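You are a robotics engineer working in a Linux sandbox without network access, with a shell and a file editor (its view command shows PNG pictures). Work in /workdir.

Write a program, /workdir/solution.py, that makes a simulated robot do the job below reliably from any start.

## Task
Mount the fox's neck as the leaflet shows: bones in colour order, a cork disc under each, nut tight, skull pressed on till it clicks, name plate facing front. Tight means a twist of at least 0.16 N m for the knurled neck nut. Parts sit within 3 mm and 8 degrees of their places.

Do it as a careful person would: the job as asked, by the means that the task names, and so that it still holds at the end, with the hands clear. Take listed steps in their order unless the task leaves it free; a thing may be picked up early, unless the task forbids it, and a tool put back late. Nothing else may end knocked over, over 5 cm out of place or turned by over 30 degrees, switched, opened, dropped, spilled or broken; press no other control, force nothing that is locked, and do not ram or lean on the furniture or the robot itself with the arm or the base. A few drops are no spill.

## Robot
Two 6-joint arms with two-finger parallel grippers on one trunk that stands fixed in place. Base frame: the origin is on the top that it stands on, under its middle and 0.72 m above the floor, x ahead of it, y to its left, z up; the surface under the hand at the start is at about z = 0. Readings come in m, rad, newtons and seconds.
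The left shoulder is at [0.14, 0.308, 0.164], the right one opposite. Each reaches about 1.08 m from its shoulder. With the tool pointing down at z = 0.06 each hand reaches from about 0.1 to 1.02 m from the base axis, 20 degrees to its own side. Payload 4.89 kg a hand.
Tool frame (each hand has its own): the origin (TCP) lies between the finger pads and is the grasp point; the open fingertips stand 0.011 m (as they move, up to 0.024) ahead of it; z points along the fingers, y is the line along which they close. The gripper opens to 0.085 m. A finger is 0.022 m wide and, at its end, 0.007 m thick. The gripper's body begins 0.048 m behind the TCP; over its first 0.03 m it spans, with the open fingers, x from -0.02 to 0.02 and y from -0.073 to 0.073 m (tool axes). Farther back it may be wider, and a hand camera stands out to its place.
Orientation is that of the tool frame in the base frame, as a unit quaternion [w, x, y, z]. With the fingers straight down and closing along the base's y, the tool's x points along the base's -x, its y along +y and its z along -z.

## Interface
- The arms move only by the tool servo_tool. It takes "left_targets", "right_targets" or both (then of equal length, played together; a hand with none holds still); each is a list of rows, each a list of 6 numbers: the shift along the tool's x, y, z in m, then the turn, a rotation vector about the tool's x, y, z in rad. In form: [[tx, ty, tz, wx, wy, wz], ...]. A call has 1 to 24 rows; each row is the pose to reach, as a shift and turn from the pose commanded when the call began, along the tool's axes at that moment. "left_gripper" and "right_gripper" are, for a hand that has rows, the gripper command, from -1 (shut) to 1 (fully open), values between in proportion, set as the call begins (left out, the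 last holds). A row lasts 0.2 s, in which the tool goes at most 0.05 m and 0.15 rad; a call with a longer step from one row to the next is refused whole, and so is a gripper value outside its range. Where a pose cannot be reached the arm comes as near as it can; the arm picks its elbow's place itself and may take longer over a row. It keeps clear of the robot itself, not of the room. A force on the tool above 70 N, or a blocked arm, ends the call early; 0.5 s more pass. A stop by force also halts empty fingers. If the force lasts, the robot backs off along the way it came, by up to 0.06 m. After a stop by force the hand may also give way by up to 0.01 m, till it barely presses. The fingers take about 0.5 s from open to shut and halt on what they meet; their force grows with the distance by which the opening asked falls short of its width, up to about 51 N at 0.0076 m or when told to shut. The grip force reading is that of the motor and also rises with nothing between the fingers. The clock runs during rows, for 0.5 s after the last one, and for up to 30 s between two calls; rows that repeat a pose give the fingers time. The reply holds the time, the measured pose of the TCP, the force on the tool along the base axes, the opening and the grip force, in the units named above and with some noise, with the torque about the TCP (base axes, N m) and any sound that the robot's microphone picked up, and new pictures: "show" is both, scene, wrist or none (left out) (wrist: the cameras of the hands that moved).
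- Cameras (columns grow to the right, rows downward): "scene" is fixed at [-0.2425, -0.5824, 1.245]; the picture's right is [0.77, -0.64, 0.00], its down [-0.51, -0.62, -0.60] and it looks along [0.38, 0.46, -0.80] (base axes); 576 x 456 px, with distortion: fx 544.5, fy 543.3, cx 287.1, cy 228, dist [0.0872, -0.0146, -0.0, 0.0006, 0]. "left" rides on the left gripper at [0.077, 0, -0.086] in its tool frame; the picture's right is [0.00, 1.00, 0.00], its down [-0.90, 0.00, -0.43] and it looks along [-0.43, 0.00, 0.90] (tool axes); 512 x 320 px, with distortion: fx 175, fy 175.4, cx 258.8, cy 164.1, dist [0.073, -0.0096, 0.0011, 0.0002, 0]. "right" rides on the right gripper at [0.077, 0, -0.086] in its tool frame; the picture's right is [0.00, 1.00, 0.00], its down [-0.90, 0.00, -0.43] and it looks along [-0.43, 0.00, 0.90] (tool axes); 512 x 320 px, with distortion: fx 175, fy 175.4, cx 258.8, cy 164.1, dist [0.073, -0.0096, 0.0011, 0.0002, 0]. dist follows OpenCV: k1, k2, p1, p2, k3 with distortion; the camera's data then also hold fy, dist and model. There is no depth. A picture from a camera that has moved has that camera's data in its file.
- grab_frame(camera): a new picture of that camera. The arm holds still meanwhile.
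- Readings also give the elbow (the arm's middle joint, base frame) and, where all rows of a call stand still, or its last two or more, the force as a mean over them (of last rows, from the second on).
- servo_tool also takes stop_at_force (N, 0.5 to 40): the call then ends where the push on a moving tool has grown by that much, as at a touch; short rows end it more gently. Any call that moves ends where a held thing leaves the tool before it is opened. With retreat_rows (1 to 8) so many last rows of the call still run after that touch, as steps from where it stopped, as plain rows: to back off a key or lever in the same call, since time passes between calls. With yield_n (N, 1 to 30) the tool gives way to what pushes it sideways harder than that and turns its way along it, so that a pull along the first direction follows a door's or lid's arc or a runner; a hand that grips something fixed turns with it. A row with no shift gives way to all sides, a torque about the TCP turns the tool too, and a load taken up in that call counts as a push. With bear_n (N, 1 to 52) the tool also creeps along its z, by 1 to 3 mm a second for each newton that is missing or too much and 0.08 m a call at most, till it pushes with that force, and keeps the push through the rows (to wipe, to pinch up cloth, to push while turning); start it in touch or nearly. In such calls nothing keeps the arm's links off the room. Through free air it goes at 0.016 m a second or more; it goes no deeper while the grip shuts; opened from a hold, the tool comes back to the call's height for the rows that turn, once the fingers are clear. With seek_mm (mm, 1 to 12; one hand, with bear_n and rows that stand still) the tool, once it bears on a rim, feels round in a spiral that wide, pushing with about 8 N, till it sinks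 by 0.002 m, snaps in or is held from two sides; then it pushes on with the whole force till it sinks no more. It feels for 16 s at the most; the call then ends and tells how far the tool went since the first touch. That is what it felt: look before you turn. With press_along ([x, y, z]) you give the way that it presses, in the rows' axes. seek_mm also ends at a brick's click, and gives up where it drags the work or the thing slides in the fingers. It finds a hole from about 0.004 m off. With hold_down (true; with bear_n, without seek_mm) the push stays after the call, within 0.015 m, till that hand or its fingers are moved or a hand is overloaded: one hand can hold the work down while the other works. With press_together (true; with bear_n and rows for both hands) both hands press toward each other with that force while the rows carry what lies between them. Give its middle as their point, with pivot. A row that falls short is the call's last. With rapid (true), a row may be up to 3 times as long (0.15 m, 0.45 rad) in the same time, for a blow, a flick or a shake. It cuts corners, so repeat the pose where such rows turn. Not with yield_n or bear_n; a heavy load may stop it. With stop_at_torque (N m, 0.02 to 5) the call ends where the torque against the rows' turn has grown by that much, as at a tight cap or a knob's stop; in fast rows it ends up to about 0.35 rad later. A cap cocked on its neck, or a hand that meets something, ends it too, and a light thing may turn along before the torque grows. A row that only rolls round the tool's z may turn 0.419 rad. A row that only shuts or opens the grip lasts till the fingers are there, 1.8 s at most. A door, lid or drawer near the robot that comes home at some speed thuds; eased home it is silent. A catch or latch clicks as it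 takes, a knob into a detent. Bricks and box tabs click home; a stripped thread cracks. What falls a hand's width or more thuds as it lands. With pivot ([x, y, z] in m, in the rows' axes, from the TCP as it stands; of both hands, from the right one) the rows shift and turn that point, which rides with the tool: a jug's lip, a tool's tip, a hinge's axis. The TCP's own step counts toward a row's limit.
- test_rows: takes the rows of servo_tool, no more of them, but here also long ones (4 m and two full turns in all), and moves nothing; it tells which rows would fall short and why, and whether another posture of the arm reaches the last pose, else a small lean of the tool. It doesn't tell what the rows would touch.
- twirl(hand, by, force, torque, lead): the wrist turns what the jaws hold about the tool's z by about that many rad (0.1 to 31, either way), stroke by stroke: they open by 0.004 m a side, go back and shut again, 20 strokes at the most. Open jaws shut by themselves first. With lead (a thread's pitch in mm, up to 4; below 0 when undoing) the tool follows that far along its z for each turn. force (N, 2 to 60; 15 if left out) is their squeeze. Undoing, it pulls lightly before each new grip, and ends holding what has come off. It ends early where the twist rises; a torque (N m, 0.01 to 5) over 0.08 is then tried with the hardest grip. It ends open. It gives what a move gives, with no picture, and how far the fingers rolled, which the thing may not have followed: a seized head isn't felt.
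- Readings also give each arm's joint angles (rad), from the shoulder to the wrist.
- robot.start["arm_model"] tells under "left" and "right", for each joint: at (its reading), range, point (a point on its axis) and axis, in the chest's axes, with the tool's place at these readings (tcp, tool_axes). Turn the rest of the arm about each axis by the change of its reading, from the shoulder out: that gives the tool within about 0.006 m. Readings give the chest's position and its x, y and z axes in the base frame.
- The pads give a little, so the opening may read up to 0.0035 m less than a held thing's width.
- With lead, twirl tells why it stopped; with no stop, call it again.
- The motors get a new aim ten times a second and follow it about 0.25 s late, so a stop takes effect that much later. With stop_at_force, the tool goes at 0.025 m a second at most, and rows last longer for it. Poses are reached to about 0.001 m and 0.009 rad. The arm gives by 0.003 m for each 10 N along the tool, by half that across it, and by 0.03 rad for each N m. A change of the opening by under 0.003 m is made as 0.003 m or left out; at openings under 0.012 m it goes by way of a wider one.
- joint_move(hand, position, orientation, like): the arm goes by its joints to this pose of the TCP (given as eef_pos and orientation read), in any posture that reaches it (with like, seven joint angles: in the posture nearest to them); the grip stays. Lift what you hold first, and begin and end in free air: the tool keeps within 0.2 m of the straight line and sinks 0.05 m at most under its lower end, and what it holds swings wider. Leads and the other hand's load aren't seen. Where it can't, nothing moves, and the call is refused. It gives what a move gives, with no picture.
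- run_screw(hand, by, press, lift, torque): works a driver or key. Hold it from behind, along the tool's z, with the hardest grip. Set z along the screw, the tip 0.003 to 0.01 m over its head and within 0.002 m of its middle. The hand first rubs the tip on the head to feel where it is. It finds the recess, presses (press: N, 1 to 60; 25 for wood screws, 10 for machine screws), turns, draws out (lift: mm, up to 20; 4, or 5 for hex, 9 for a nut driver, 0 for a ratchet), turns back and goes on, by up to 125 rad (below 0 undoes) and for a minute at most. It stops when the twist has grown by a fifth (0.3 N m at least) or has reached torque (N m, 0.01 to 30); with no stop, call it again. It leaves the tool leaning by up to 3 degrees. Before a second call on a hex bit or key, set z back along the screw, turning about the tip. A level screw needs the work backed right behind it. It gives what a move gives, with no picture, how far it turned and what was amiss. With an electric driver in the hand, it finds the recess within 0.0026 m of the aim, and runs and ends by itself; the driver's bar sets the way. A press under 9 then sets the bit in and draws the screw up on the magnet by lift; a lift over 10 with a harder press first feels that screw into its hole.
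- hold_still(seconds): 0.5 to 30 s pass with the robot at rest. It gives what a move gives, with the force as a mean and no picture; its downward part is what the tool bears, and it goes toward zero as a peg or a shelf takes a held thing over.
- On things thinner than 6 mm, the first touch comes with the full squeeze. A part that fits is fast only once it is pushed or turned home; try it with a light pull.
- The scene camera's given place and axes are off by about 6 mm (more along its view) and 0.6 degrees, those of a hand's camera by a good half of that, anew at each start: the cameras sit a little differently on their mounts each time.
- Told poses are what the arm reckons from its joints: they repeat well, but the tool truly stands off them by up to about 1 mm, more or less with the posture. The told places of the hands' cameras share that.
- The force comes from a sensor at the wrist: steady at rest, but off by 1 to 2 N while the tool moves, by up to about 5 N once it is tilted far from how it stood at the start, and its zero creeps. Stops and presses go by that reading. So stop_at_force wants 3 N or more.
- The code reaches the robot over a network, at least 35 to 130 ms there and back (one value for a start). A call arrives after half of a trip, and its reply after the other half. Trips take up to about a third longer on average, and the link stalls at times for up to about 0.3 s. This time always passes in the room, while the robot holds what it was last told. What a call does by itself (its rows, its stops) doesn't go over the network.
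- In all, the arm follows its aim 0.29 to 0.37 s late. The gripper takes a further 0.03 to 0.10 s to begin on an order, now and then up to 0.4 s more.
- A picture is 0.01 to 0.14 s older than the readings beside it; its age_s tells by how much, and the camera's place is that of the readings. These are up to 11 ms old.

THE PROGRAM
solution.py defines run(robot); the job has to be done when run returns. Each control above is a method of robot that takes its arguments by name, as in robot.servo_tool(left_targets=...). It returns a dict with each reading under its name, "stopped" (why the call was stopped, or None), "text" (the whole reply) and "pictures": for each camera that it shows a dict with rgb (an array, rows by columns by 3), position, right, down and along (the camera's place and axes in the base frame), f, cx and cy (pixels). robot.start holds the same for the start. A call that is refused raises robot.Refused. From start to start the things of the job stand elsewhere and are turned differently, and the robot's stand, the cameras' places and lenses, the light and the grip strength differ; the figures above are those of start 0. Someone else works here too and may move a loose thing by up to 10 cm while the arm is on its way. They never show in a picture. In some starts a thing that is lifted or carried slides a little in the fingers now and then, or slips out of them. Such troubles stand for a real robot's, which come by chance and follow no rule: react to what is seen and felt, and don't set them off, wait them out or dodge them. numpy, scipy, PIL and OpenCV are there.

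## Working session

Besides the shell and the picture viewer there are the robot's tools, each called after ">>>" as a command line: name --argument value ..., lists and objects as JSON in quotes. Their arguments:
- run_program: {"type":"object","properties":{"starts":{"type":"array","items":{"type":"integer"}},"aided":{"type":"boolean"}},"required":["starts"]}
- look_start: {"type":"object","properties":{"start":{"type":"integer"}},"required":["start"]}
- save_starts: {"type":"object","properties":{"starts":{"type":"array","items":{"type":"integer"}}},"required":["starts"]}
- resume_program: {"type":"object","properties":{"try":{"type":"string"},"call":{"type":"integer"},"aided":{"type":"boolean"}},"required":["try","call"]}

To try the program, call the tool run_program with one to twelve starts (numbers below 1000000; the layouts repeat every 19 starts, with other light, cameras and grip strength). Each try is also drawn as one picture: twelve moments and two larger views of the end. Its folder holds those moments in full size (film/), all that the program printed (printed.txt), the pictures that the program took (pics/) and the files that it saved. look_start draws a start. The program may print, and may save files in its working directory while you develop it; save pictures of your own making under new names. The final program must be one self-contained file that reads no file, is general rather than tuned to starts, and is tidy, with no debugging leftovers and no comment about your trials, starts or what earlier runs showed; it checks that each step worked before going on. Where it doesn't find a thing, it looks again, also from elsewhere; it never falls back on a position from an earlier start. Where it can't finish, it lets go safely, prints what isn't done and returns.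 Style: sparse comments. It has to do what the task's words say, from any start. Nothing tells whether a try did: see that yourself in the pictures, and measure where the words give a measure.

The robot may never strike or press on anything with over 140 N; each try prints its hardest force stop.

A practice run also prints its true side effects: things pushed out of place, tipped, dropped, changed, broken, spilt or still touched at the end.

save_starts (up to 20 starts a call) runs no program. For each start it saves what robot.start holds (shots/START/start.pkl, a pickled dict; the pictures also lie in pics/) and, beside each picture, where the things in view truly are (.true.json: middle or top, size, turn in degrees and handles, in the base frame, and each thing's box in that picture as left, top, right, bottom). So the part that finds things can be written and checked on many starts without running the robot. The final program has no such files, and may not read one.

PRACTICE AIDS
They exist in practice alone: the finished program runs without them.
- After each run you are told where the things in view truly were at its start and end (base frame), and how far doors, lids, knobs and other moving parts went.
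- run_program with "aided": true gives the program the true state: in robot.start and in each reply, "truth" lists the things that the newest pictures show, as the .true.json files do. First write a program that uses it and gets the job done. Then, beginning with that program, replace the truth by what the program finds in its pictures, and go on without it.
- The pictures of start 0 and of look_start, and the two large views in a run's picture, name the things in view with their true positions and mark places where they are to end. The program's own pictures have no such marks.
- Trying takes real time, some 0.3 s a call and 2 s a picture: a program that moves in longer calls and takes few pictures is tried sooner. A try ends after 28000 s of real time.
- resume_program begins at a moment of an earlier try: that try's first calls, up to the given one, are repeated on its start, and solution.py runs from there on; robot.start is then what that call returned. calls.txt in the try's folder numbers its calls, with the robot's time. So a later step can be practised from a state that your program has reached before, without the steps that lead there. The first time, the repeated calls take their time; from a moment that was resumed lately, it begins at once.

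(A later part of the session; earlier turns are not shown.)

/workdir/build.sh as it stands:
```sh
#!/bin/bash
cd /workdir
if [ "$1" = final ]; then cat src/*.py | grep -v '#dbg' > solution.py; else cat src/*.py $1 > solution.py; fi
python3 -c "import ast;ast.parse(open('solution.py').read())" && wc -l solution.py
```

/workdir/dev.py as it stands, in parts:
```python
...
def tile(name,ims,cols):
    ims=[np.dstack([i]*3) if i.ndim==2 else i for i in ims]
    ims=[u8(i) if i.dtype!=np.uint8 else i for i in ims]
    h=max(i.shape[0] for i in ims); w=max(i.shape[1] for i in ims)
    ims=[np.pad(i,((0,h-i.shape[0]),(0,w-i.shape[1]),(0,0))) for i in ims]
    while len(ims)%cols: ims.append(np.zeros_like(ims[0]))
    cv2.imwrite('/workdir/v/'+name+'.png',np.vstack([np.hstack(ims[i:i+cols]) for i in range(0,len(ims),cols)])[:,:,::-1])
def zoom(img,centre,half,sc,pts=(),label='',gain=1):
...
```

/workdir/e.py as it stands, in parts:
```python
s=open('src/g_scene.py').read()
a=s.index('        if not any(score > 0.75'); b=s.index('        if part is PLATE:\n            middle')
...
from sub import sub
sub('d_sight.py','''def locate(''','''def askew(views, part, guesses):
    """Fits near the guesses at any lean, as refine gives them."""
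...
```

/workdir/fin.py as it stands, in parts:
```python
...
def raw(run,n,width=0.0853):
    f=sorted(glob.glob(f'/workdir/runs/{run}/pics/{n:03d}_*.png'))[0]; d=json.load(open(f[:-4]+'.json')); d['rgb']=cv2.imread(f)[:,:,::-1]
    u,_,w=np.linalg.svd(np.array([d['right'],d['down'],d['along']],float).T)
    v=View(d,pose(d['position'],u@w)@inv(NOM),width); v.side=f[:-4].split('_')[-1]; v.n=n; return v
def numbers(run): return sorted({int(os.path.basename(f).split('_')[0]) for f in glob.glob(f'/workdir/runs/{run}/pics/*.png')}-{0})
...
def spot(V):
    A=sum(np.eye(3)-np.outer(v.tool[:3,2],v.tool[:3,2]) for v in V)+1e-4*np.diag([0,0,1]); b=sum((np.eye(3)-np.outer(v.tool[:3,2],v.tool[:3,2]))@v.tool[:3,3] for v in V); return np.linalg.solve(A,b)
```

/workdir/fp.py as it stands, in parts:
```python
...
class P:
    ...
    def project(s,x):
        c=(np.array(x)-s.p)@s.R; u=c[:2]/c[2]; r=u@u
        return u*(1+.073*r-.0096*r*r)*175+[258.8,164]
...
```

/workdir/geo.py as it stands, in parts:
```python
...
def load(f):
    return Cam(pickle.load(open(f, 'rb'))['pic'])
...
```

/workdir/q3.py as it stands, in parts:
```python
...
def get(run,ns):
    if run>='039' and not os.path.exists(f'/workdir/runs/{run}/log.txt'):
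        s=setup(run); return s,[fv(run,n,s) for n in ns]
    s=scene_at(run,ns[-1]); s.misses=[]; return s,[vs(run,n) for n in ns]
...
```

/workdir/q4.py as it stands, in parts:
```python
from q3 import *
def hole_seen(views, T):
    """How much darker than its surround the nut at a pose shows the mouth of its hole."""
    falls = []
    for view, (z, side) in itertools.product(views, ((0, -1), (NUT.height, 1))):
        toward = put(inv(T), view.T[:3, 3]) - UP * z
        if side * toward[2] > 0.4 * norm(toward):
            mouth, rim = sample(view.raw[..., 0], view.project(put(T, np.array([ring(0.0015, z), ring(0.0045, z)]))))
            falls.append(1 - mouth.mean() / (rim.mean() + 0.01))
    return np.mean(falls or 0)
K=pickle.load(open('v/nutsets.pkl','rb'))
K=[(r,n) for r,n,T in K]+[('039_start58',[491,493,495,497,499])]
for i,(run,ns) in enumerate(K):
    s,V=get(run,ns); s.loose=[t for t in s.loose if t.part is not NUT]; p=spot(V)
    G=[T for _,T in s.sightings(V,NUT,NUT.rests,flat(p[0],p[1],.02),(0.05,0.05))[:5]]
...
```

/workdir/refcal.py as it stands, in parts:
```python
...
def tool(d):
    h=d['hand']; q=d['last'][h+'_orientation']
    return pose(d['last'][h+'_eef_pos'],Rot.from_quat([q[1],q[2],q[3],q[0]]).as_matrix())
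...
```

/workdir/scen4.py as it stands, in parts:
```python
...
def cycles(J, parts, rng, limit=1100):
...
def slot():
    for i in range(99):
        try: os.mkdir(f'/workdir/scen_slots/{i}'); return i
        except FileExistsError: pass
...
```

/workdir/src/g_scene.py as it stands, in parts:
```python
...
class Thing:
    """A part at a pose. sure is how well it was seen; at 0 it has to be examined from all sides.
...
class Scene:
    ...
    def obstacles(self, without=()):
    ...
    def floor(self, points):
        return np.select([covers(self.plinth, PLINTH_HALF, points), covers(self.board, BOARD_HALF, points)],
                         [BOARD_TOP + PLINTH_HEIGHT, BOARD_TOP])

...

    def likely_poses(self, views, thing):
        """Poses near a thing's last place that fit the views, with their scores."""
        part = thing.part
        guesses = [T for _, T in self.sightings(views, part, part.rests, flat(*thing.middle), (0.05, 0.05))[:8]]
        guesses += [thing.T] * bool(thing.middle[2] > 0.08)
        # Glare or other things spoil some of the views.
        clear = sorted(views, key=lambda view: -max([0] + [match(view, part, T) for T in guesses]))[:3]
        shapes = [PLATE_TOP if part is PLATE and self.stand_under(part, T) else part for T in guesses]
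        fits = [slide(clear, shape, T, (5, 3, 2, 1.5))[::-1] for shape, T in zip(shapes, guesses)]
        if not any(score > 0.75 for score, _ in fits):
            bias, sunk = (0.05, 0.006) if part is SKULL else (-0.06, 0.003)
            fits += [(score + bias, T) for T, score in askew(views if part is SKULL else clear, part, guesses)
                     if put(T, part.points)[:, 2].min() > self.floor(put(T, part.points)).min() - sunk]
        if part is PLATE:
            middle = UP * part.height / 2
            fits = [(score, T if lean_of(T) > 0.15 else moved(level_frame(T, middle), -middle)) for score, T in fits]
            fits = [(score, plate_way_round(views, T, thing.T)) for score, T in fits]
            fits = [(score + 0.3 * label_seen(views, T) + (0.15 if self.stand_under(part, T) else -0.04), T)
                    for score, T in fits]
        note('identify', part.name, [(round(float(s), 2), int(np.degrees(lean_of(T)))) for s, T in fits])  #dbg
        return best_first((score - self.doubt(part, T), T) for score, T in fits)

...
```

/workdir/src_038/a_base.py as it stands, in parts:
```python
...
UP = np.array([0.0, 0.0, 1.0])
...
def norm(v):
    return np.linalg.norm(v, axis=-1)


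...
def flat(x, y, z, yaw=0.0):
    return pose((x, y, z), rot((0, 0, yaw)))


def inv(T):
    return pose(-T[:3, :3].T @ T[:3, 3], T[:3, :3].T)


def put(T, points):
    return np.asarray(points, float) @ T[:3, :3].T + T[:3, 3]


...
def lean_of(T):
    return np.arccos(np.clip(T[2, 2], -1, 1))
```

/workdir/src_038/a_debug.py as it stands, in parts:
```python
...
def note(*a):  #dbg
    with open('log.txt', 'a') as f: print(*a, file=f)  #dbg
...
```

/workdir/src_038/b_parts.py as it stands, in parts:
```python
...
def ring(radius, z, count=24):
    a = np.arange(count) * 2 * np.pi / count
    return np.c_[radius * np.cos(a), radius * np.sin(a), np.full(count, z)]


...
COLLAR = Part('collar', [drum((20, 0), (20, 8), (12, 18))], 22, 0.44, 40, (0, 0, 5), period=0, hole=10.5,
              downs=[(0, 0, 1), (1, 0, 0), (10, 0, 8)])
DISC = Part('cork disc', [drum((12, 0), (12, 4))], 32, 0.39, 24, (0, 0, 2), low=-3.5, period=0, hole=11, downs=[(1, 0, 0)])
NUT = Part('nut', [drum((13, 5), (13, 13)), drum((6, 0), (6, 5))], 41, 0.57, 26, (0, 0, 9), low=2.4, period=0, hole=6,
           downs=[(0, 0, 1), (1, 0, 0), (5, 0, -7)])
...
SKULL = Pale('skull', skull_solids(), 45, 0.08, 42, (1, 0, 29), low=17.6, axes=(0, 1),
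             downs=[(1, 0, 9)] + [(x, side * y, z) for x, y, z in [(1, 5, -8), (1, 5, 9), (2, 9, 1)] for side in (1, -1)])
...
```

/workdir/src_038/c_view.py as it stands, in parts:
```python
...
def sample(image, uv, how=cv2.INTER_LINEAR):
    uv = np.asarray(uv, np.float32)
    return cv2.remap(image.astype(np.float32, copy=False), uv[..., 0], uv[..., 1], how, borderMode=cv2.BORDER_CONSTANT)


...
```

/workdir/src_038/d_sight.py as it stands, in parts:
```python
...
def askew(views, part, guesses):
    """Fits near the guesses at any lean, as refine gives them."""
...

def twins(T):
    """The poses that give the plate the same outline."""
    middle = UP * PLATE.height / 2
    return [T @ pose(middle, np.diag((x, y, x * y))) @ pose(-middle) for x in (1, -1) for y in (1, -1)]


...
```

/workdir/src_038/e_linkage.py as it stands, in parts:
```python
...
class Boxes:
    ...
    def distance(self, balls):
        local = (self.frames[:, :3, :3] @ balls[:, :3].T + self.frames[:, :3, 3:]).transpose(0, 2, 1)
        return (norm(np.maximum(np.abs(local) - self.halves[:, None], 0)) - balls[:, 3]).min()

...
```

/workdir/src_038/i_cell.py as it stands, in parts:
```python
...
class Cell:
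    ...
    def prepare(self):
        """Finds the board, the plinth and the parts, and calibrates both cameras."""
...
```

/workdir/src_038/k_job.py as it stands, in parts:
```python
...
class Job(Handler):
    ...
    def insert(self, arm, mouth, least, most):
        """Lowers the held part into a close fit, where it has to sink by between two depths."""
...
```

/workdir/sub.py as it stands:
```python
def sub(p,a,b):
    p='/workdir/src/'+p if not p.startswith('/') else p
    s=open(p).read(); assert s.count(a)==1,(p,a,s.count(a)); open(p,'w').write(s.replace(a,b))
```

```bash
cd /workdir && python - <<'E'
from sub import sub
sub('g_scene.py','''            bias, sunk = (0.05, 0.006) if part is SKULL else (-0.06, 0.003)
            fits += [(score + bias, T) for T, score in askew(views if part is SKULL else clear, part, guesses)
                     if put(T, part.points)[:, 2].min() > self.floor(put(T, part.points)).min() - sunk]
''','''            bias, used = (0.05, views) if part is SKULL else (-0.06, clear)
            fits += [(score + bias, T) for T, score in askew(used, part, guesses) if self.may_lean(part, T)]
        if part is NUT:
            fits = [(score + 0.3 * (hole_seen(views, T) - 0.3), T) for score, T in fits]
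''')
sub('g_scene.py','''    def likely_poses(self, views, thing):''','''    def may_lean(self, part, T):
        """Whether a part could stay at a leaning pose; a round one needs a step or a neighbour for that."""
        points = put(T, part.points)
        floors = self.floor(points)
        propped = np.ptp(floors) > 0 or self.obstacles().distance(np.insert(points, 3, 0, 1)) < 0.003
        return (part.period or propped) and points[:, 2].min() > floors.min() - (0.006 if part is SKULL else 0.003)

    def likely_poses(self, views, thing):''')
sub('d_sight.py','''def twins(T):''','''def hole_seen(views, T):
    """How much darker than its rim the nut at a pose shows the mouth of its hole, up to 1."""
    falls = []
    for view, (z, side) in itertools.product(views, ((0, -1), (NUT.height, 1))):
        toward = put(inv(T), view.T[:3, 3]) - UP * z
        if side * toward[2] > 0.4 * norm(toward):
            rings = put(T, np.array([ring(0.0015, z), ring(0.0045, z)]))
            mouth, rim = sample(view.raw[..., 0], view.project(rings)).mean(1) + 0.01
            falls.append(1 - mouth / rim)
    return np.clip(np.mean(falls or 0), 0, 1)


def twins(T):''')
E
awk 'length>120{print FILENAME": "FNR": "$0}' src/*.py | grep -v '#dbg' | head; cat > q5.py <<'E'
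from q3 import *
K=pickle.load(open('v/nutsets.pkl','rb'))
K=[(r,n) for r,n,T in K]+[('039_start58',[491,493,495,497,499])]
o=[]
for i,(run,ns) in enumerate(K):
    s,V=get(run,ns); s.loose=[t for t in s.loose if t.part is not NUT]; p=spot(V)
    F=s.likely_poses(V,Thing(NUT,flat(p[0],p[1],.009),0))
    o.append('%d:%.0f(%.2f/%.2f)'%(i,np.degrees(lean_of(F[0][1])),F[0][0],F[1][0]))
print(' '.join(o))
E
time python q5.py 2>&1 | head; cat scen4.py scen6.py scen3.py | head -120
```

```text
src/b_parts.py: 49:         self.rests = [np.eye(4)] + [self.resting(rot((0, np.arctan2(np.hypot(x, y), -z), 0)) @ rot((0, 0, -np.arctan2(y, x))))
src/b_parts.py: 169: DISC = Part('cork disc', [drum((12, 0), (12, 4))], 32, 0.39, 24, (0, 0, 2), low=-3.5, period=0, hole=11, downs=[(1, 0, 0)])
src/b_parts.py: 178:              downs=[(1, 0, 9)] + [(x, side * y, z) for x, y, z in [(1, 5, -8), (1, 5, 9), (2, 9, 1)] for side in (1, -1)])
src/e_linkage.py: 167:                 k = next(k for k in reversed(range(len(ahead))) if not k or all(map(free, sweep(corners[-1], ahead[k]))))
src/g_scene.py: 87:             room = [min(boxes.distance(carried(pose(share * way), points)), 0.015) for share in (0.1, 0.2, 0.35, 0.6, 1)]
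src/g_scene.py: 137:                                     T @ flat(0, 0, 0, np.pi * (T[:3, 0] @ self.plinth[:3, 1] < 0))) for score, T in found)
src/g_scene.py: 153:             found += [(score + 0.05, T) for score, T in locate(views, PLATE_TOP if part is PLATE else part, places, count)
src/h_grasp.py: 26:     """The tool's pose and the width for taking a convex shape at its widest, with the pads reaching past it by inset."""
src/i_cell.py: 47:                 if any(room(arm.linkage.inverse(place), hand) > 0.01 and arm.try_travel(place, OPEN) for place in places):
src/j_handler.py: 90:         choice = self.best_reached(thing, [(-round(spare / 0.003), arm, grasp) for arm in self.nearer_first(thing.middle)
0:0(0.82/0.50) 1:0(0.76/0.64) 2:0(0.92/0.66) 3:0(0.90/0.68) 4:0(0.61/0.42) 5:0(0.69/0.44) 6:0(0.83/0.62) 7:0(0.56/0.43) 8:0(0.65/0.43) 9:180(0.60/0.54) 10:90(0.78/0.28) 11:0(0.42/0.33) 12:0(0.77/0.63) 13:0(0.42/0.33) 14:90(0.24/0.21) 15:0(0.42/0.34) 16:0(0.43/0.32) 17:0(0.43/0.33) 18:155(0.26/0.15) 19:154(0.28/0.16) 20:0(0.92/0.64) 21:0(0.74/0.64) 22:0(0.77/0.61) 23:0(0.80/0.60) 24:90(0.64/0.42) 25:0(0.72/0.62) 26:0(0.74/0.62) 27:0(0.74/0.63) 28:0(0.74/0.63) 29:0(0.75/0.61) 30:0(0.71/0.63) 31:0(0.76/0.61) 32:90(0.46/0.35) 33:0(0.74/0.60) 34:0(0.70/0.55) 35:0(0.70/0.67) 36:0(0.70/0.62) 37:0(0.74/0.56) 38:0(0.71/0.47) 39:90(0.76/0.41) 40:0(0.82/0.68) 41:0(0.81/0.51) 42:180(0.79/0.66)


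import os
def target_of(J, arm, part):
    if part is PLATE: return arm.plinth @ moved(J.scene.seat(PLATE), (-0.03, 0, 0.031))
    yaw = np.pi if part is NUT else np.pi / 2 if part is SKULL else J.rod_yaw(arm) - np.pi
    return moved(arm.plinth @ J.over_rod(yaw), UP * 0.035)
def fetch(J, part):
    arm = J.arm_for(part); J.pick(part); J.present(arm, target_of(J, arm, part))
def drop(J, part, home, rng):
    arm = J.arm_for(part); T0 = target_of(J, arm, part); s = J.scene; near = rng.random() < 0.6
    for _ in range(3000):
        u = rng.random(); p = home + u * (T0[:3, 3] - home) + rng.normal(0, 0.025 if part is not PLATE else 0.05, 3)
        edge = covers(s.plinth, PLINTH_HALF + 0.02, p) and (part is SKULL or not covers(s.plinth, PLINTH_HALF - 0.008, p))
        p[2] = rng.uniform(0.07, 0.14) if part is PLATE else rng.uniform(0.08, 0.26)
        if near and not edge or not covers(s.board, BOARD_HALF - 0.015, p): continue
        goal = pose(p, rot((0, 0, rng.normal(0, 0.4))) @ T0[:3, :3]) @ inv(arm.in_hand)
        if arm.measurer()(arm.linkage.inverse(goal), arm.balls()) > 0.02 and arm.try_travel(goal): break
    closed, arm.part = arm.opening, None; T = arm.part_pose; d = np.r_[rng.normal(0, 0.003, 2), 0.004]
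    note('DROP', part.name, T[:3, 3] * 1e3)
    arm.send([moved(arm.aim, d * k) for k in (1, 2, 3)], min(arm.grasp.width + 0.008, OPEN)); arm.send([arm.aim] * 2, closed)
    s.note_slip(part, T)
def cycles(J, parts, rng, limit=1100):
    homes, dead, t0 = {}, set(), J.reply['time_s']
    for part in parts:
        if part in dead or J.reply['time_s'] - t0 > limit: continue
        arm = J.arm_for(part)
        for a in J.arms:
            if a.part and a.part is not part: J.attempt('free', J.recover)
        if not arm.part:
            J.until = 1e9; homes.setdefault(part, J.whereabouts(part).T[:3, 3].copy())
            if not retry(J, part): dead.add(part); continue
        t = J.reply['time_s']
        J.attempt('drop', drop, J, part, homes[part], rng)
        k = retry(J, part); note('RESULT', part.name, k, '%.0f' % (J.reply['time_s'] - t))
        if not k and part is not DISC: dead.add(part)
class Late(BaseException): pass
_look = Arm.look
def look(self):
    if self.cell.reply['time_s'] > getattr(self.cell, 'until', 1e9): raise Late()
    return _look(self)
Arm.look = look
def retry(J, part):
    J.until = J.reply['time_s'] + 750
    for k in range(1, 6):
        try: fetch(J, part); return k
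        except Late: note('TROUBLE late'); J.until = 1e9; J.attempt('free', J.recover); return 0
        except Exception as e:
            note('TROUBLE', e, '' if isinstance(e, Trouble) else traceback.format_exc())
            try: J.recover()
            except Exception as e: note('TROUBLE recover', e)
    return 0
def slot():
    for i in range(99):
        try: os.mkdir(f'/workdir/scen_slots/{i}'); return i
        except FileExistsError: pass
_where = Cell.whereabouts
def whereabouts(self, part):
    s = self.scene
    if part is not DISC or not getattr(self, 'one_disc', False): return _where(self, part)
    for _ in range(6):
        off = [t for t in s.of_kind(DISC) if not s.stand_under(DISC, t.T)]
        if not off and not s.missing(DISC): return _where(self, part)
        if not off:
            real = s.of_kind; s.of_kind = lambda p: [t for t in real(p) if p is not DISC or not s.stand_under(DISC, t.T)]
            try: self.hunt(DISC)
            finally: del s.of_kind
        elif off[0].sure: return off[0]
        else: self.examine(off[0])
    raise Trouble('disc not made out')
Cell.whereabouts = whereabouts
PLANS = [[PLATE] * 8 + BONES[:4], [PLATE] * 8 + BONES[4:], [COLLAR] * 6 + [PLATE] * 4, [DISC] * 12, [b for b in BONES[:4] for _ in range(3)], [b for b in BONES[4:] for _ in range(3)], [NUT] * 9 + [DISC] * 4, [SKULL] * 6 + [NUT] * 4]
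def run(robot):
    n = slot(); J = Job(robot); J.one_disc = True; J.prepare(); note('SCENARIO', n)
    cycles(J, PLANS[n % len(PLANS)], np.random.default_rng(n + int(abs(robot.start['right_eef_pos'][0]) * 1e4)))
def drag_test(J, part):
    J.until = 1e9; t = J.whereabouts(part); [J.park(a) for a in J.arms]; m = t.middle
    if J.drag(t): note('RESULT dragged', '%.0f' % (norm(J.whereabouts(part).middle - m) * 1e3), part.name[:4])
def run(robot):
    n = slot(); J = Job(robot); J.one_disc = True; J.prepare(); note('SCENARIO', n); rng = np.random.default_rng(n + 30)
    cycles(J, [SKULL] * 7, rng)


import os
PLANS = [
 ('collar', 'disc2', 'purple', 'nut', '~teal'),
 ('name', 'disc5', 'pink', '~nut'),
 ('disc1', 'blue', 'red', 'skull', '~collar'),
 ('collar', 'teal', 'disc8', 'nut', '~red'),
 ('name', 'green', 'disc3', '~purple'),
 ('yellow', 'orange', 'disc4', 'disc6', 'skull', '~pink'),
 ('collar', 'purple', 'disc7', 'nut', '~plinth'),
 ('name', 'blue', 'skull', '~yellow'),
 ('disc1', 'disc2', 'teal', 'red', '~nut'),
 ('green', 'pink', 'nut', 'skull', '~collar'),
 ('name', 'collar', 'disc8', '~orange'),
 ('yellow', 'purple', 'disc5', 'nut', '~plinth'),
]
_send, _take, _persist = Arm.send, Handler.take, Job.persist
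Arm.drop_in = None
def send(self, poses, opening=None, **options):
    if self.part and self.drop_in is not None and not options:
        if self.drop_in < len(poses):
            k, self.drop_in = self.drop_in, None
            if k: _send(self, poses[:k], opening)
            closed, part, self.part = self.opening, self.part, None
            note('DROP', part.name, self.part_pose[:3, 3] * 1e3)
            _send(self, poses[k:k + 2], min(self.grasp.width + 0.008, OPEN))
            T = self.part_pose
            _send(self, [self.aim] * 2, closed)
            self.cell.scene.note_slip(part, T)
            raise Trouble('it slipped out of the fingers')
        self.drop_in -= len(poses)
    return _send(self, poses, opening, **options)
def key_of(J, part):
    return 'disc%d' % (1 + sum(t.part is DISC for t in J.scene.mounted)) if part is DISC else part.name.split()[0]
def take(self, thing, arm, grasp):
    key = key_of(self, thing.part); arm.drop_in = None
    if key in self.plan: arm.drop_in = int(self.rng.integers(3, 8) if self.rng.random() < 0.5 else self.rng.integers(8, 20))
    done = _take(self, thing, arm, grasp) if key not in self.plan else take_once(self, thing, arm, grasp, key)
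real	1m28.615s
user	1m28.709s
sys	0m0.132s
```

```bash
cd /workdir && cp -r src src_040 && cat > scen7.py <<'E'
def run(robot):
    n = slot(); J = Job(robot); J.one_disc = True; J.prepare(); note('SCENARIO', n); rng = np.random.default_rng(n + 50)
    cycles(J, [[NUT] * 9, [COLLAR] * 6 + [NUT] * 4, [NUT] * 9, [DISC] * 9 + [NUT] * 3, [NUT] * 9, [COLLAR] * 3 + [DISC] * 5 + [NUT] * 3][n % 6], rng)
E
./build.sh "scen4.py scen7.py"; rm -rf scen_slots; mkdir scen_slots; chmod 777 scen_slots
cat > q6.py <<'E'
from fin import *
import sys
ims=[]
for k in map(int,sys.argv[2:]):
    run=f'{sys.argv[1]}_start{k}'; ns=numbers(run); V=[raw(run,n) for n in ns[-60:]]
    r=[v for v in V if v.side=='right' and norm(v.tool[:2,3]-[.3,.08])<.01][-1]
    ims.append(zoom(r.raw,r.project(np.array([.3,.08,.16])),55,2.9,(),f'{k} {r.n}',1.5))
    f=sorted(glob.glob(f'/workdir/runs/{run}/film/*.png'))[-1]; im=cv2.imread(f)[:,:,::-1]; h,w=im.shape[:2]
    ims.append(cv2.resize(im[h//2-130:h//2+130,w//2-130:w//2+130],(319,319)))
tile('c',ims,4)
E
python q6.py 039 58 61 62 64 65 66 2>&1 | tail -n 5
```

```text
2241 solution.py
```

View /workdir/v/c.png

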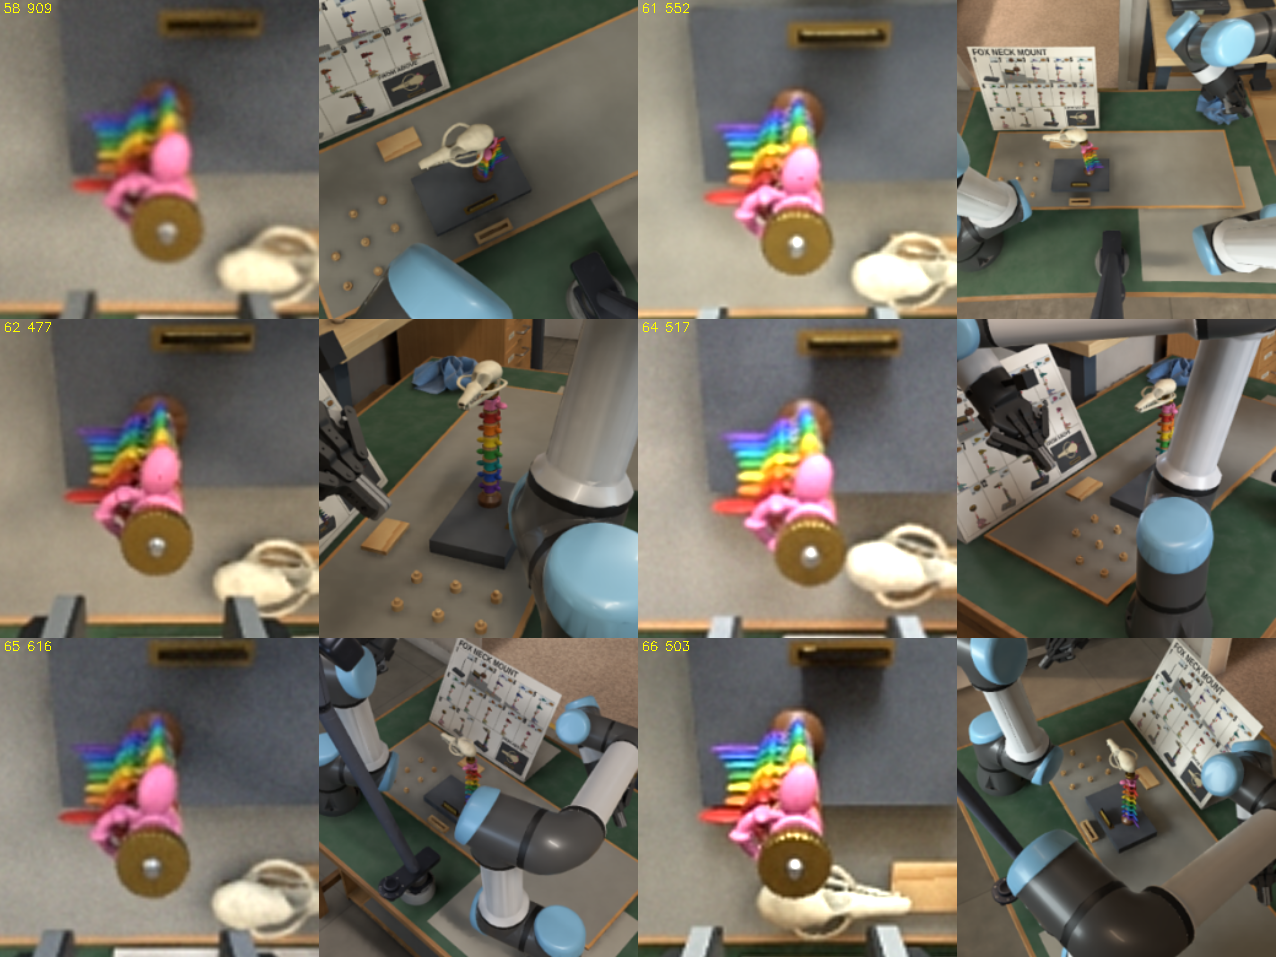

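>>> run_program --starts '[58,65,138,139,140,141]' --aided true

```text
start 58: the program ran to its end; ended at 1268 s after 525 calls; force stops 0; side effects: none; picture: runs/040_start58/film.png
truly, at the start (base frame, m): slate plinth middle [0.29, 0.11, 0.126], turned -90.0 degrees; wooden collar middle [0.454, 0.299, 0.018], turned -108.0 degrees; cork disc middle [0.22, 0.275, 0.02], turned -90.0 degrees; purple neck bone middle [0.367, -0.401, 0.018], turned -90.0 degrees; cork disc middle [0.22, 0.335, 0.02], turned -90.0 degrees; blue neck bone middle [0.291, -0.308, 0.018], turned -90.0 degrees; cork disc middle [0.22, 0.395, 0.02], turned -90.0 degrees; teal neck bone middle [0.443, -0.305, 0.018], turned -90.0 degrees; cork disc middle [0.28, 0.275, 0.02], turned -90.0 degrees; green neck bone middle [0.215, -0.303, 0.018], turned -90.0 degrees; cork disc middle [0.28, 0.335, 0.02], turned -90.0 degrees; yellow neck bone middle [0.367, -0.302, 0.018], turned -90.0 degrees; cork disc middle [0.28, 0.395, 0.02], turned -90.0 degrees; orange neck bone middle [0.215, -0.389, 0.018], turned -90.0 degrees; cork disc middle [0.34, 0.275, 0.02], turned -90.0 degrees; red neck bone middle [0.215, -0.206, 0.018], turned -90.0 degrees
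truly, at the end (base frame, m): slate plinth middle [0.29, 0.11, 0.126], turned -90.0 degrees; wooden collar middle [0.454, 0.299, 0.018], turned -108.0 degrees; cork disc middle [0.22, 0.275, 0.02], turned -90.0 degrees; purple neck bone middle [0.367, -0.401, 0.018], turned -90.0 degrees; cork disc middle [0.22, 0.335, 0.02], turned -90.0 degrees; blue neck bone middle [0.291, -0.308, 0.018], turned -90.0 degrees; cork disc middle [0.22, 0.395, 0.02], turned -90.0 degrees; teal neck bone middle [0.443, -0.305, 0.018], turned -90.0 degrees; cork disc middle [0.28, 0.275, 0.02], turned -90.0 degrees; green neck bone middle [0.215, -0.303, 0.018], turned -90.0 degrees; cork disc middle [0.28, 0.335, 0.02], turned -90.0 degrees; yellow neck bone middle [0.367, -0.302, 0.018], turned -90.0 degrees; cork disc middle [0.28, 0.395, 0.02], turned -90.0 degrees; orange neck bone middle [0.215, -0.389, 0.018], turned -90.0 degrees; cork disc middle [0.34, 0.275, 0.02], turned -90.0 degrees; red neck bone middle [0.215, -0.206, 0.018], turned -90.0 degrees

start 65: the program ran to its end; ended at 1173 s after 496 calls; force stops 0; side effects: vixen nut is still touched; picture: runs/040_start65/film.png
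truly, at the start (base frame, m): slate plinth middle [0.29, 0.11, 0.126], turned -90.0 degrees; wooden collar middle [0.425, 0.326, 0.018], turned 5.0 degrees; cork disc middle [0.22, 0.275, 0.02], turned -90.0 degrees; purple neck bone middle [0.367, -0.401, 0.018], turned -90.0 degrees; cork disc middle [0.22, 0.335, 0.02], turned -90.0 degrees; blue neck bone middle [0.291, -0.308, 0.018], turned -90.0 degrees; cork disc middle [0.22, 0.395, 0.02], turned -90.0 degrees; teal neck bone middle [0.443, -0.305, 0.018], turned -90.0 degrees; cork disc middle [0.28, 0.275, 0.02], turned -90.0 degrees; green neck bone middle [0.215, -0.303, 0.018], turned -90.0 degrees; cork disc middle [0.28, 0.335, 0.02], turned -90.0 degrees; yellow neck bone middle [0.376, -0.292, 0.018], turned 135.0 degrees; cork disc middle [0.28, 0.395, 0.02], turned -90.0 degrees; orange neck bone middle [0.215, -0.389, 0.018], turned -90.0 degrees; cork disc middle [0.34, 0.275, 0.02], turned -90.0 degrees; red neck bone middle [0.215, -0.206, 0.018], turned -90.0 degrees
truly, at the end (base frame, m): slate plinth middle [0.29, 0.11, 0.126], turned -90.0 degrees; wooden collar middle [0.415, 0.369, 0.018], turned 104.0 degrees; cork disc middle [0.22, 0.275, 0.02], turned -90.0 degrees; purple neck bone middle [0.367, -0.401, 0.018], turned -90.0 degrees; cork disc middle [0.22, 0.335, 0.02], turned -90.0 degrees; blue neck bone middle [0.291, -0.308, 0.018], turned -90.0 degrees; cork disc middle [0.22, 0.395, 0.02], turned -90.0 degrees; teal neck bone middle [0.443, -0.305, 0.018], turned -90.0 degrees; cork disc middle [0.28, 0.275, 0.02], turned -90.0 degrees; green neck bone middle [0.215, -0.303, 0.018], turned -90.0 degrees; cork disc middle [0.28, 0.335, 0.02], turned -90.0 degrees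; yellow neck bone middle [0.376, -0.292, 0.018], turned 135.0 degrees; cork disc middle [0.28, 0.395, 0.02], turned -90.0 degrees; orange neck bone middle [0.215, -0.389, 0.018], turned -90.0 degrees; cork disc middle [0.34, 0.275, 0.02], turned -90.0 degrees; red neck bone middle [0.215, -0.206, 0.018], turned -90.0 degrees

start 138: the program ran to its end; ended at 1386 s after 606 calls; force stops 0; side effects: none; picture: runs/040_start138/film.png
truly, at the start (base frame, m): slate plinth middle [0.29, 0.11, 0.126], turned -90.0 degrees; wooden collar middle [0.43, 0.299, 0.018], turned -73.0 degrees; cork disc middle [0.22, 0.275, 0.02], turned -90.0 degrees; purple neck bone middle [0.371, -0.417, 0.018], turned -76.0 degrees; cork disc middle [0.22, 0.335, 0.02], turned -90.0 degrees; blue neck bone middle [0.291, -0.308, 0.018], turned -90.0 degrees; cork disc middle [0.22, 0.395, 0.02], turned -90.0 degrees; teal neck bone middle [0.443, -0.305, 0.018], turned -90.0 degrees; cork disc middle [0.28, 0.275, 0.02], turned -90.0 degrees; green neck bone middle [0.215, -0.303, 0.018], turned -90.0 degrees; cork disc middle [0.28, 0.335, 0.02], turned -90.0 degrees; yellow neck bone middle [0.385, -0.305, 0.018], turned 86.0 degrees; cork disc middle [0.28, 0.395, 0.02], turned -90.0 degrees; orange neck bone middle [0.215, -0.389, 0.018], turned -90.0 degrees; cork disc middle [0.34, 0.275, 0.02], turned -90.0 degrees; red neck bone middle [0.215, -0.206, 0.018], turned -90.0 degrees
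truly, at the end (base frame, m): slate plinth middle [0.29, 0.11, 0.126], turned -90.0 degrees; wooden collar middle [0.43, 0.299, 0.018], turned -73.0 degrees; cork disc middle [0.22, 0.275, 0.02], turned -90.0 degrees; purple neck bone middle [0.371, -0.417, 0.018], turned -76.0 degrees; cork disc middle [0.22, 0.335, 0.02], turned -90.0 degrees; blue neck bone middle [0.291, -0.308, 0.018], turned -90.0 degrees; cork disc middle [0.22, 0.395, 0.02], turned -90.0 degrees; teal neck bone middle [0.443, -0.305, 0.018], turned -90.0 degrees; cork disc middle [0.28, 0.275, 0.02], turned -90.0 degrees; green neck bone middle [0.215, -0.303, 0.018], turned -90.0 degrees; cork disc middle [0.28, 0.335, 0.02], turned -90.0 degrees; yellow neck bone middle [0.385, -0.305, 0.018], turned 86.0 degrees; cork disc middle [0.28, 0.395, 0.02], turned -90.0 degrees; orange neck bone middle [0.215, -0.389, 0.018], turned -90.0 degrees; cork disc middle [0.34, 0.275, 0.02], turned -90.0 degrees; red neck bone middle [0.215, -0.206, 0.018], turned -90.0 degrees

start 139: the program ran to its end; ended at 1367 s after 595 calls; force stops 0; side effects: vixen nut is still touched; picture: runs/040_start139/film.png
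truly, at the start (base frame, m): slate plinth middle [0.29, 0.11, 0.126], turned -90.0 degrees; wooden collar middle [0.415, 0.084, 0.018], turned 4.0 degrees; cork disc middle [0.22, 0.275, 0.02], turned -90.0 degrees; purple neck bone middle [0.367, -0.401, 0.018], turned -90.0 degrees; cork disc middle [0.22, 0.335, 0.02], turned -90.0 degrees; blue neck bone middle [0.31, -0.293, 0.018], turned -93.0 degrees; cork disc middle [0.22, 0.395, 0.02], turned -90.0 degrees; teal neck bone middle [0.443, -0.305, 0.018], turned -90.0 degrees; cork disc middle [0.28, 0.275, 0.02], turned -90.0 degrees; green neck bone middle [0.215, -0.303, 0.018], turned -90.0 degrees; cork disc middle [0.28, 0.335, 0.02], turned -90.0 degrees; yellow neck bone middle [0.367, -0.302, 0.018], turned -90.0 degrees; cork disc middle [0.28, 0.395, 0.02], turned -90.0 degrees; orange neck bone middle [0.215, -0.389, 0.018], turned -90.0 degrees; cork disc middle [0.34, 0.275, 0.02], turned -90.0 degrees; red neck bone middle [0.215, -0.206, 0.018], turned -90.0 degrees
truly, at the end (base frame, m): slate plinth middle [0.29, 0.11, 0.126], turned -90.0 degrees; wooden collar middle [0.299, -0.077, 0.018], turned -69.0 degrees; cork disc middle [0.22, 0.275, 0.02], turned -90.0 degrees; purple neck bone middle [0.367, -0.401, 0.018], turned -90.0 degrees; cork disc middle [0.22, 0.335, 0.02], turned -90.0 degrees; blue neck bone middle [0.31, -0.293, 0.018], turned -93.0 degrees; cork disc middle [0.22, 0.395, 0.02], turned -90.0 degrees; teal neck bone middle [0.443, -0.305, 0.018], turned -90.0 degrees; cork disc middle [0.28, 0.275, 0.02], turned -90.0 degrees; green neck bone middle [0.215, -0.303, 0.018], turned -90.0 degrees; cork disc middle [0.28, 0.335, 0.02], turned -90.0 degrees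; yellow neck bone middle [0.367, -0.302, 0.018], turned -90.0 degrees; cork disc middle [0.28, 0.395, 0.02], turned -90.0 degrees; orange neck bone middle [0.215, -0.389, 0.018], turned -90.0 degrees; cork disc middle [0.34, 0.275, 0.02], turned -90.0 degrees; red neck bone middle [0.215, -0.206, 0.018], turned -90.0 degrees

start 140: the program ran to its end; ended at 612 s after 236 calls; force stops 0; side effects: none; picture: runs/040_start140/film.png
truly, at the start (base frame, m): slate plinth middle [0.29, 0.11, 0.126], turned -90.0 degrees; wooden collar middle [0.393, 0.328, 0.018], turned 103.0 degrees; cork disc middle [0.22, 0.275, 0.02], turned -90.0 degrees; purple neck bone middle [0.367, -0.401, 0.018], turned -90.0 degrees; cork disc middle [0.22, 0.335, 0.02], turned -90.0 degrees; blue neck bone middle [0.291, -0.308, 0.018], turned -90.0 degrees; cork disc middle [0.22, 0.395, 0.02], turned -90.0 degrees; teal neck bone middle [0.443, -0.305, 0.018], turned -90.0 degrees; cork disc middle [0.28, 0.275, 0.02], turned -90.0 degrees; green neck bone middle [0.215, -0.303, 0.018], turned -90.0 degrees; cork disc middle [0.28, 0.335, 0.02], turned -90.0 degrees; yellow neck bone middle [0.367, -0.302, 0.018], turned -90.0 degrees; cork disc middle [0.28, 0.395, 0.02], turned -90.0 degrees; orange neck bone middle [0.215, -0.389, 0.018], turned -90.0 degrees; cork disc middle [0.34, 0.275, 0.02], turned -90.0 degrees; red neck bone middle [0.215, -0.206, 0.018], turned -90.0 degrees
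truly, at the end (base frame, m): slate plinth middle [0.29, 0.11, 0.126], turned -90.0 degrees; wooden collar middle [0.393, 0.328, 0.018], turned 103.0 degrees; cork disc middle [0.22, 0.275, 0.02], turned -90.0 degrees; purple neck bone middle [0.367, -0.401, 0.018], turned -90.0 degrees; cork disc middle [0.22, 0.335, 0.02], turned -90.0 degrees; blue neck bone middle [0.291, -0.308, 0.018], turned -90.0 degrees; cork disc middle [0.22, 0.395, 0.02], turned -90.0 degrees; teal neck bone middle [0.443, -0.305, 0.018], turned -90.0 degrees; cork disc middle [0.28, 0.275, 0.02], turned -90.0 degrees; green neck bone middle [0.215, -0.303, 0.018], turned -90.0 degrees; cork disc middle [0.28, 0.335, 0.02], turned -90.0 degrees; yellow neck bone middle [0.367, -0.302, 0.018], turned -90.0 degrees; cork disc middle [0.28, 0.395, 0.02], turned -90.0 degrees; orange neck bone middle [0.215, -0.389, 0.018], turned -90.0 degrees; cork disc middle [0.34, 0.275, 0.02], turned -90.0 degrees; red neck bone middle [0.215, -0.206, 0.018], turned -90.0 degrees

start 141: the program ran to its end; ended at 1259 s after 543 calls; force stops 0; side effects: vixen nut is still touched; picture: runs/040_start141/film.png
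truly, at the start (base frame, m): slate plinth middle [0.29, 0.11, 0.126], turned -90.0 degrees; wooden collar middle [0.425, 0.326, 0.018], turned 5.0 degrees; cork disc middle [0.22, 0.275, 0.02], turned -90.0 degrees; purple neck bone middle [0.367, -0.401, 0.018], turned -90.0 degrees; cork disc middle [0.22, 0.335, 0.02], turned -90.0 degrees; blue neck bone middle [0.291, -0.308, 0.018], turned -90.0 degrees; cork disc middle [0.22, 0.395, 0.02], turned -90.0 degrees; teal neck bone middle [0.443, -0.305, 0.018], turned -90.0 degrees; cork disc middle [0.28, 0.275, 0.02], turned -90.0 degrees; green neck bone middle [0.215, -0.303, 0.018], turned -90.0 degrees; cork disc middle [0.28, 0.335, 0.02], turned -90.0 degrees; yellow neck bone middle [0.376, -0.292, 0.018], turned 135.0 degrees; cork disc middle [0.28, 0.395, 0.02], turned -90.0 degrees; orange neck bone middle [0.215, -0.389, 0.018], turned -90.0 degrees; cork disc middle [0.34, 0.275, 0.02], turned -90.0 degrees; red neck bone middle [0.215, -0.206, 0.018], turned -90.0 degrees
truly, at the end (base frame, m): slate plinth middle [0.29, 0.11, 0.126], turned -90.0 degrees; wooden collar middle [0.425, 0.326, 0.018], turned 5.0 degrees; cork disc middle [0.22, 0.275, 0.02], turned -90.0 degrees; purple neck bone middle [0.367, -0.401, 0.018], turned -90.0 degrees; cork disc middle [0.22, 0.335, 0.02], turned -90.0 degrees; blue neck bone middle [0.291, -0.308, 0.018], turned -90.0 degrees; cork disc middle [0.22, 0.395, 0.02], turned -90.0 degrees; teal neck bone middle [0.443, -0.305, 0.018], turned -90.0 degrees; cork disc middle [0.28, 0.275, 0.02], turned -90.0 degrees; green neck bone middle [0.215, -0.303, 0.018], turned -90.0 degrees; cork disc middle [0.28, 0.335, 0.02], turned -90.0 degrees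; yellow neck bone middle [0.376, -0.292, 0.018], turned 135.0 degrees; cork disc middle [0.28, 0.395, 0.02], turned -90.0 degrees; orange neck bone middle [0.215, -0.389, 0.018], turned -90.0 degrees; cork disc middle [0.34, 0.275, 0.02], turned -90.0 degrees; red neck bone middle [0.215, -0.206, 0.018], turned -90.0 degrees
```

```bash
cd /workdir; ./build.sh final; cat res.sh; ./res.sh 040 | cut -c1-400 | head -60
```

```text
2108 solution.py
#!/bin/bash
for r in runs/$1_start*; do f=$r/log.txt
echo "${r##*start} $(grep SCENARIO $f | cut -c10-): $(grep '^RESULT' $f | sed -e 's/RESULT //; s/ bone//; s/name //; s/cork //' | awk '{printf "%s%s/%s ", ($1==p?"":$1" "), $2,$3; p=$1}')"
grep TROUBLE $f | cut -c9-75 | sort | uniq -c | sed -e 's/^ */    /'
done
138 3: disc 1/47 1/113 1/47 1/75 1/50 1/108 1/49 1/45 1/112 nut 2/263 0/354 
    1 the nut did not sit in the fingers as it should 
    5 the nut was not found 
139 5: collar 1/51 1/56 2/300 disc 1/46 1/46 1/54 1/49 1/47 nut 1/88 2/206 2/254 
    3 it slipped out of the fingers 
140 0: nut 1/62 0/459 
    5 the nut was not found 
141 2: nut 1/324 1/126 2/302 1/92 1/138 1/187 
    1 the nut lies where no hand gets at it 
58 4: nut 1/60 1/56 1/55 1/91 1/54 1/195 1/57 1/67 0/546 
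    5 the nut was not found 
65 1: collar 1/49 0/766 nut 1/52 
    2 it slipped out of the fingers 
    1 late
    3 the fingers met something on the way to the nut 
```

```bash
cd /workdir && cat ev.sh; for r in 138 140 58; do echo == $r; n=$(grep -n DROP runs/040_start$r/log.txt | tail -n 1 | cut -d: -f1); tail -n +$n runs/040_start$r/log.txt | grep -v '^ *[0-9.]* [lr] ' | awk '/view/{printf "%s ",$2; next}{print}' | cut -c1-260 | head -16; tail -n +$n runs/040_start$r/log.txt | grep -i "thud\|sound" | cut -c1-250 | head -3; done; python - <<'E'
import cv2,glob,numpy as np
ims=[cv2.imread(sorted(glob.glob(f'/workdir/runs/040_start{k}/film/*.png'))[-1]) for k in (138,140,58,65)]
ims=[cv2.resize(i,(720,570)) for i in ims]
cv2.imwrite('/workdir/v/c.png',np.vstack([np.hstack(ims[:2]),np.hstack(ims[2:])]))
E
```

```text
#!/bin/bash
# ev.sh run nth_drop lines
grep -v '^ *[0-9.]* [lr] ' runs/$1/log.txt | grep -v 'settle\|detour\|^plinth' | awk -v n=$2 '/^DROP/{k++} k>=n' | python3 -c "
import sys,re
out=[];v=[]
for l in sys.stdin:
    l=l.rstrip()
    if l.startswith('   view'): v.append(l[-3:].lstrip('0')); continue
    if l.startswith('identify'): l='id '+str(sorted(eval(l[l.index('['):]))[::-1][:2])
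    if l.startswith('leads'): l=re.sub(r'array|\.\d?(?=[ ,\]])|[() ]','',l)[:75]
    out.append((('v'+v[0]+'+%d '%len(v)) if v else '')+re.sub(r' +',' ',l)[:110]); v=[]
print('\n'.join(out[:$3]))"
== 138
DROP nut [354.8  36.2 249. ]
v132 v133 v134 v135 v136 identify nut []
v137 v138 v139 v140 leads [(0.14, array([193.9, 134.4,  22. ]))]
v141 v142 v143 v144 v145 identify nut [(0.1, 90), (0.13, 35), (0.1, 90), (0.08, 90), (0.08, 90), (0.09, 35), (0.04, 90), (0.1, 35), (0.24, 17), (0.05, 79), (0.07, 41), (0.04, 125), (0.1, 50)]
v146 v147 v148 v149 leads [(0.12, array([187.8,  87.5,  22. ]))]
v150 v151 v152 v153 v154 identify nut [(0.17, 35), (0.25, 180), (0.13, 90), (0.07, 35), (0.06, 35), (0.03, 0), (0.07, 35), (0.05, 35), (0.09, 31), (0.16, 165), (0.06, 41), (0.1, 102), (0.05, 152), (0.14, 21)]
TROUBLE the nut was not found 
v155 v156 v157 v158 leads []
v159 v160 v161 v162 leads []
TROUBLE the nut was not found 
v163 v164 v165 v166 leads []
v167 v168 v169 v170 leads []
TROUBLE the nut was not found 
v171 v172 v173 v174 leads []
v175 v176 v177 v178 leads []
TROUBLE the nut was not found 
1034.7 r 3 T [360.1  38.2 287.2] e [-0.3 -0.2  0.1] F [-0.8 -0.9 -0.9] w 33.9 heard: thud, thud
== 140
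DROP nut [352.5  13.9 147. ]
v020 v021 v022 v023 v024 identify nut []
v025 v026 v027 v028 leads [(0.14, array([196.6, 132.3,   9. ]))]
v029 v030 v031 v032 v033 identify nut [(0.28, 90), (0.11, 90), (0.06, 35), (-0.0, 35), (0.01, 35), (-0.09, 35), (-0.0, 35), (-0.08, 90), (0.21, 91), (0.1, 84), (-0.05, 37), (0.01, 50), (-0.11, 42), (-0.0, 50), (-0.09, 58)]
v034 v035 v036 v037 leads []
TROUBLE the nut was not found 
v038 v039 v040 v041 leads [(0.15, array([193.7, 108.2,  22. ]))]
v042 v043 v044 v045 v046 identify nut [(0.15, 90), (0.14, 90), (0.16, 180), (0.11, 90), (0.08, 35), (0.03, 35), (-0.09, 35), (0.03, 90), (0.17, 83), (0.13, 165), (0.05, 42), (0.09, 41), (-0.02, 75)]
v047 v048 v049 v050 leads []
TROUBLE the nut was not found 
v051 v052 v053 v054 leads [(0.27, array([241.5,  95. ,   9. ]))]
v055 v056 v057 v058 v059 identify nut [(0.1, 90), (0.08, 90), (-0.06, 35), (0.0, 35), (0.12, 35), (0.11, 90), (-0.03, 180), (-0.03, 90), (0.03, 117), (-0.08, 70)]
v060 v061 v062 v063 leads [(0.19, array([191. ,  87.6,  22. ]))]
v064 v065 v066 v067 v068 identify nut [(0.21, 180), (0.09, 90), (0.04, 35), (0.05, 90), (0.05, 35), (-0.01, 35), (-0.06, 35), (-0.05, 90), (0.08, 174), (0.07, 85), (0.04, 42), (0.02, 42), (-0.13, 49), (-0.02, 118)]
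TROUBLE the nut was not found 
v069 v070 v071 v072 leads []
 157.3 r 3 T [342.1  11.4 186.1] e [-0.1  0.1  0.2] F [-0.1 -0.2 -0.3] w 34.4 heard: thud
== 58
DROP nut [359.4  68.5 190.6]
v086 v087 v088 v089 v090 identify nut []
v091 v092 v093 v094 leads [(0.35, array([239.8, 139.2,   9. ])), (0.32, array([250.1, 124.3,  33. ])), (0.31, array([239., 105.,   9.])), (0.27, array([248.9,  83.3,  33. ])), (0.15, array([188.1,  86.8,  22. ]))]
v095 v096 v097 v098 v099 identify nut [(0.11, 90), (0.13, 90), (0.33, 180), (0.16, 35), (0.1, 35), (0.13, 35), (0.12, 35), (0.22, 180), (0.26, 177), (0.05, 24)]
v100 v101 v102 v103 v104 identify nut [(0.16, 90), (0.14, 90), (0.1, 35), (0.12, 90), (0.05, 35), (0.09, 35), (0.19, 180), (0.15, 90), (0.06, 44), (0.06, 43), (0.08, 113)]
v105 v106 v107 v108 v109 identify nut [(0.09, 90), (0.06, 35), (0.06, 35), (0.11, 90), (0.07, 90), (0.24, 180), (0.2, 180), (0.14, 90), (0.04, 40), (0.16, 166), (0.16, 168)]
v110 v111 v112 v113 leads [(0.13, array([188. ,  87.1,  22. ]))]
v114 v115 v116 v117 v118 identify nut [(0.15, 35), (0.18, 90), (0.16, 35), (0.19, 90), (0.07, 180), (0.08, 180), (0.19, 180), (0.29, 180), (0.1, 26), (0.17, 97), (0.11, 24), (0.21, 103), (0.09, 151), (0.2, 163), (0.28, 171), (0.13, 109), (0.15, 150), (0.16, 10
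TROUBLE the nut was not found 
v119 v120 v121 v122 leads [(0.28, array([246.5,  83.2,  33. ])), (0.13, array([192. , 135.3,  22. ]))]
v123 v124 v125 v126 v127 identify nut [(0.17, 90), (0.14, 90), (0.07, 35), (0.09, 35), (0.14, 35), (0.11, 180), (0.11, 180), (0.13, 90), (0.07, 84), (0.02, 36), (0.05, 32), (0.09, 154), (0.09, 151), (0.05, 84)]
v128 v129 v130 v131 v132 identify nut [(0.16, 35), (0.14, 35), (0.14, 90), (0.11, 35), (0.06, 180), (0.25, 180), (0.05, 0), (0.03, 180), (0.07, 30), (0.13, 38), (0.14, 88), (0.21, 160), (0.08, 22), (0.18, 160)]
v133 v134 v135 v136 leads []
TROUBLE the nut was not found 
v137 v138 v139 v140 leads [(0.12, array([193.6, 104.6,  22. ]))]
v141 v142 v143 v144 v145 identify nut [(0.08, 90), (0.04, 180), (0.12, 35), (0.06, 180), (0.05, 0), (0.05, 0), (0.06, 90), (0.11, 90), (0.05, 85), (0.1, 151), (0.06, 42), (0.12, 58), (0.1, 85), (0.11, 93)]
 725.8 r 3 T [341.2  83.6 229.8] e [-0.2  0.3  0.3] F [-0.6  0.7 -0.6] w 34.1 heard: thud
 727.1 r 2 T [341.2  83.5 229.8] e [-0.2  0.2  0.3] F [-0.5  0.7 -0.5] w 19.2 heard: thud, thud, thud
```

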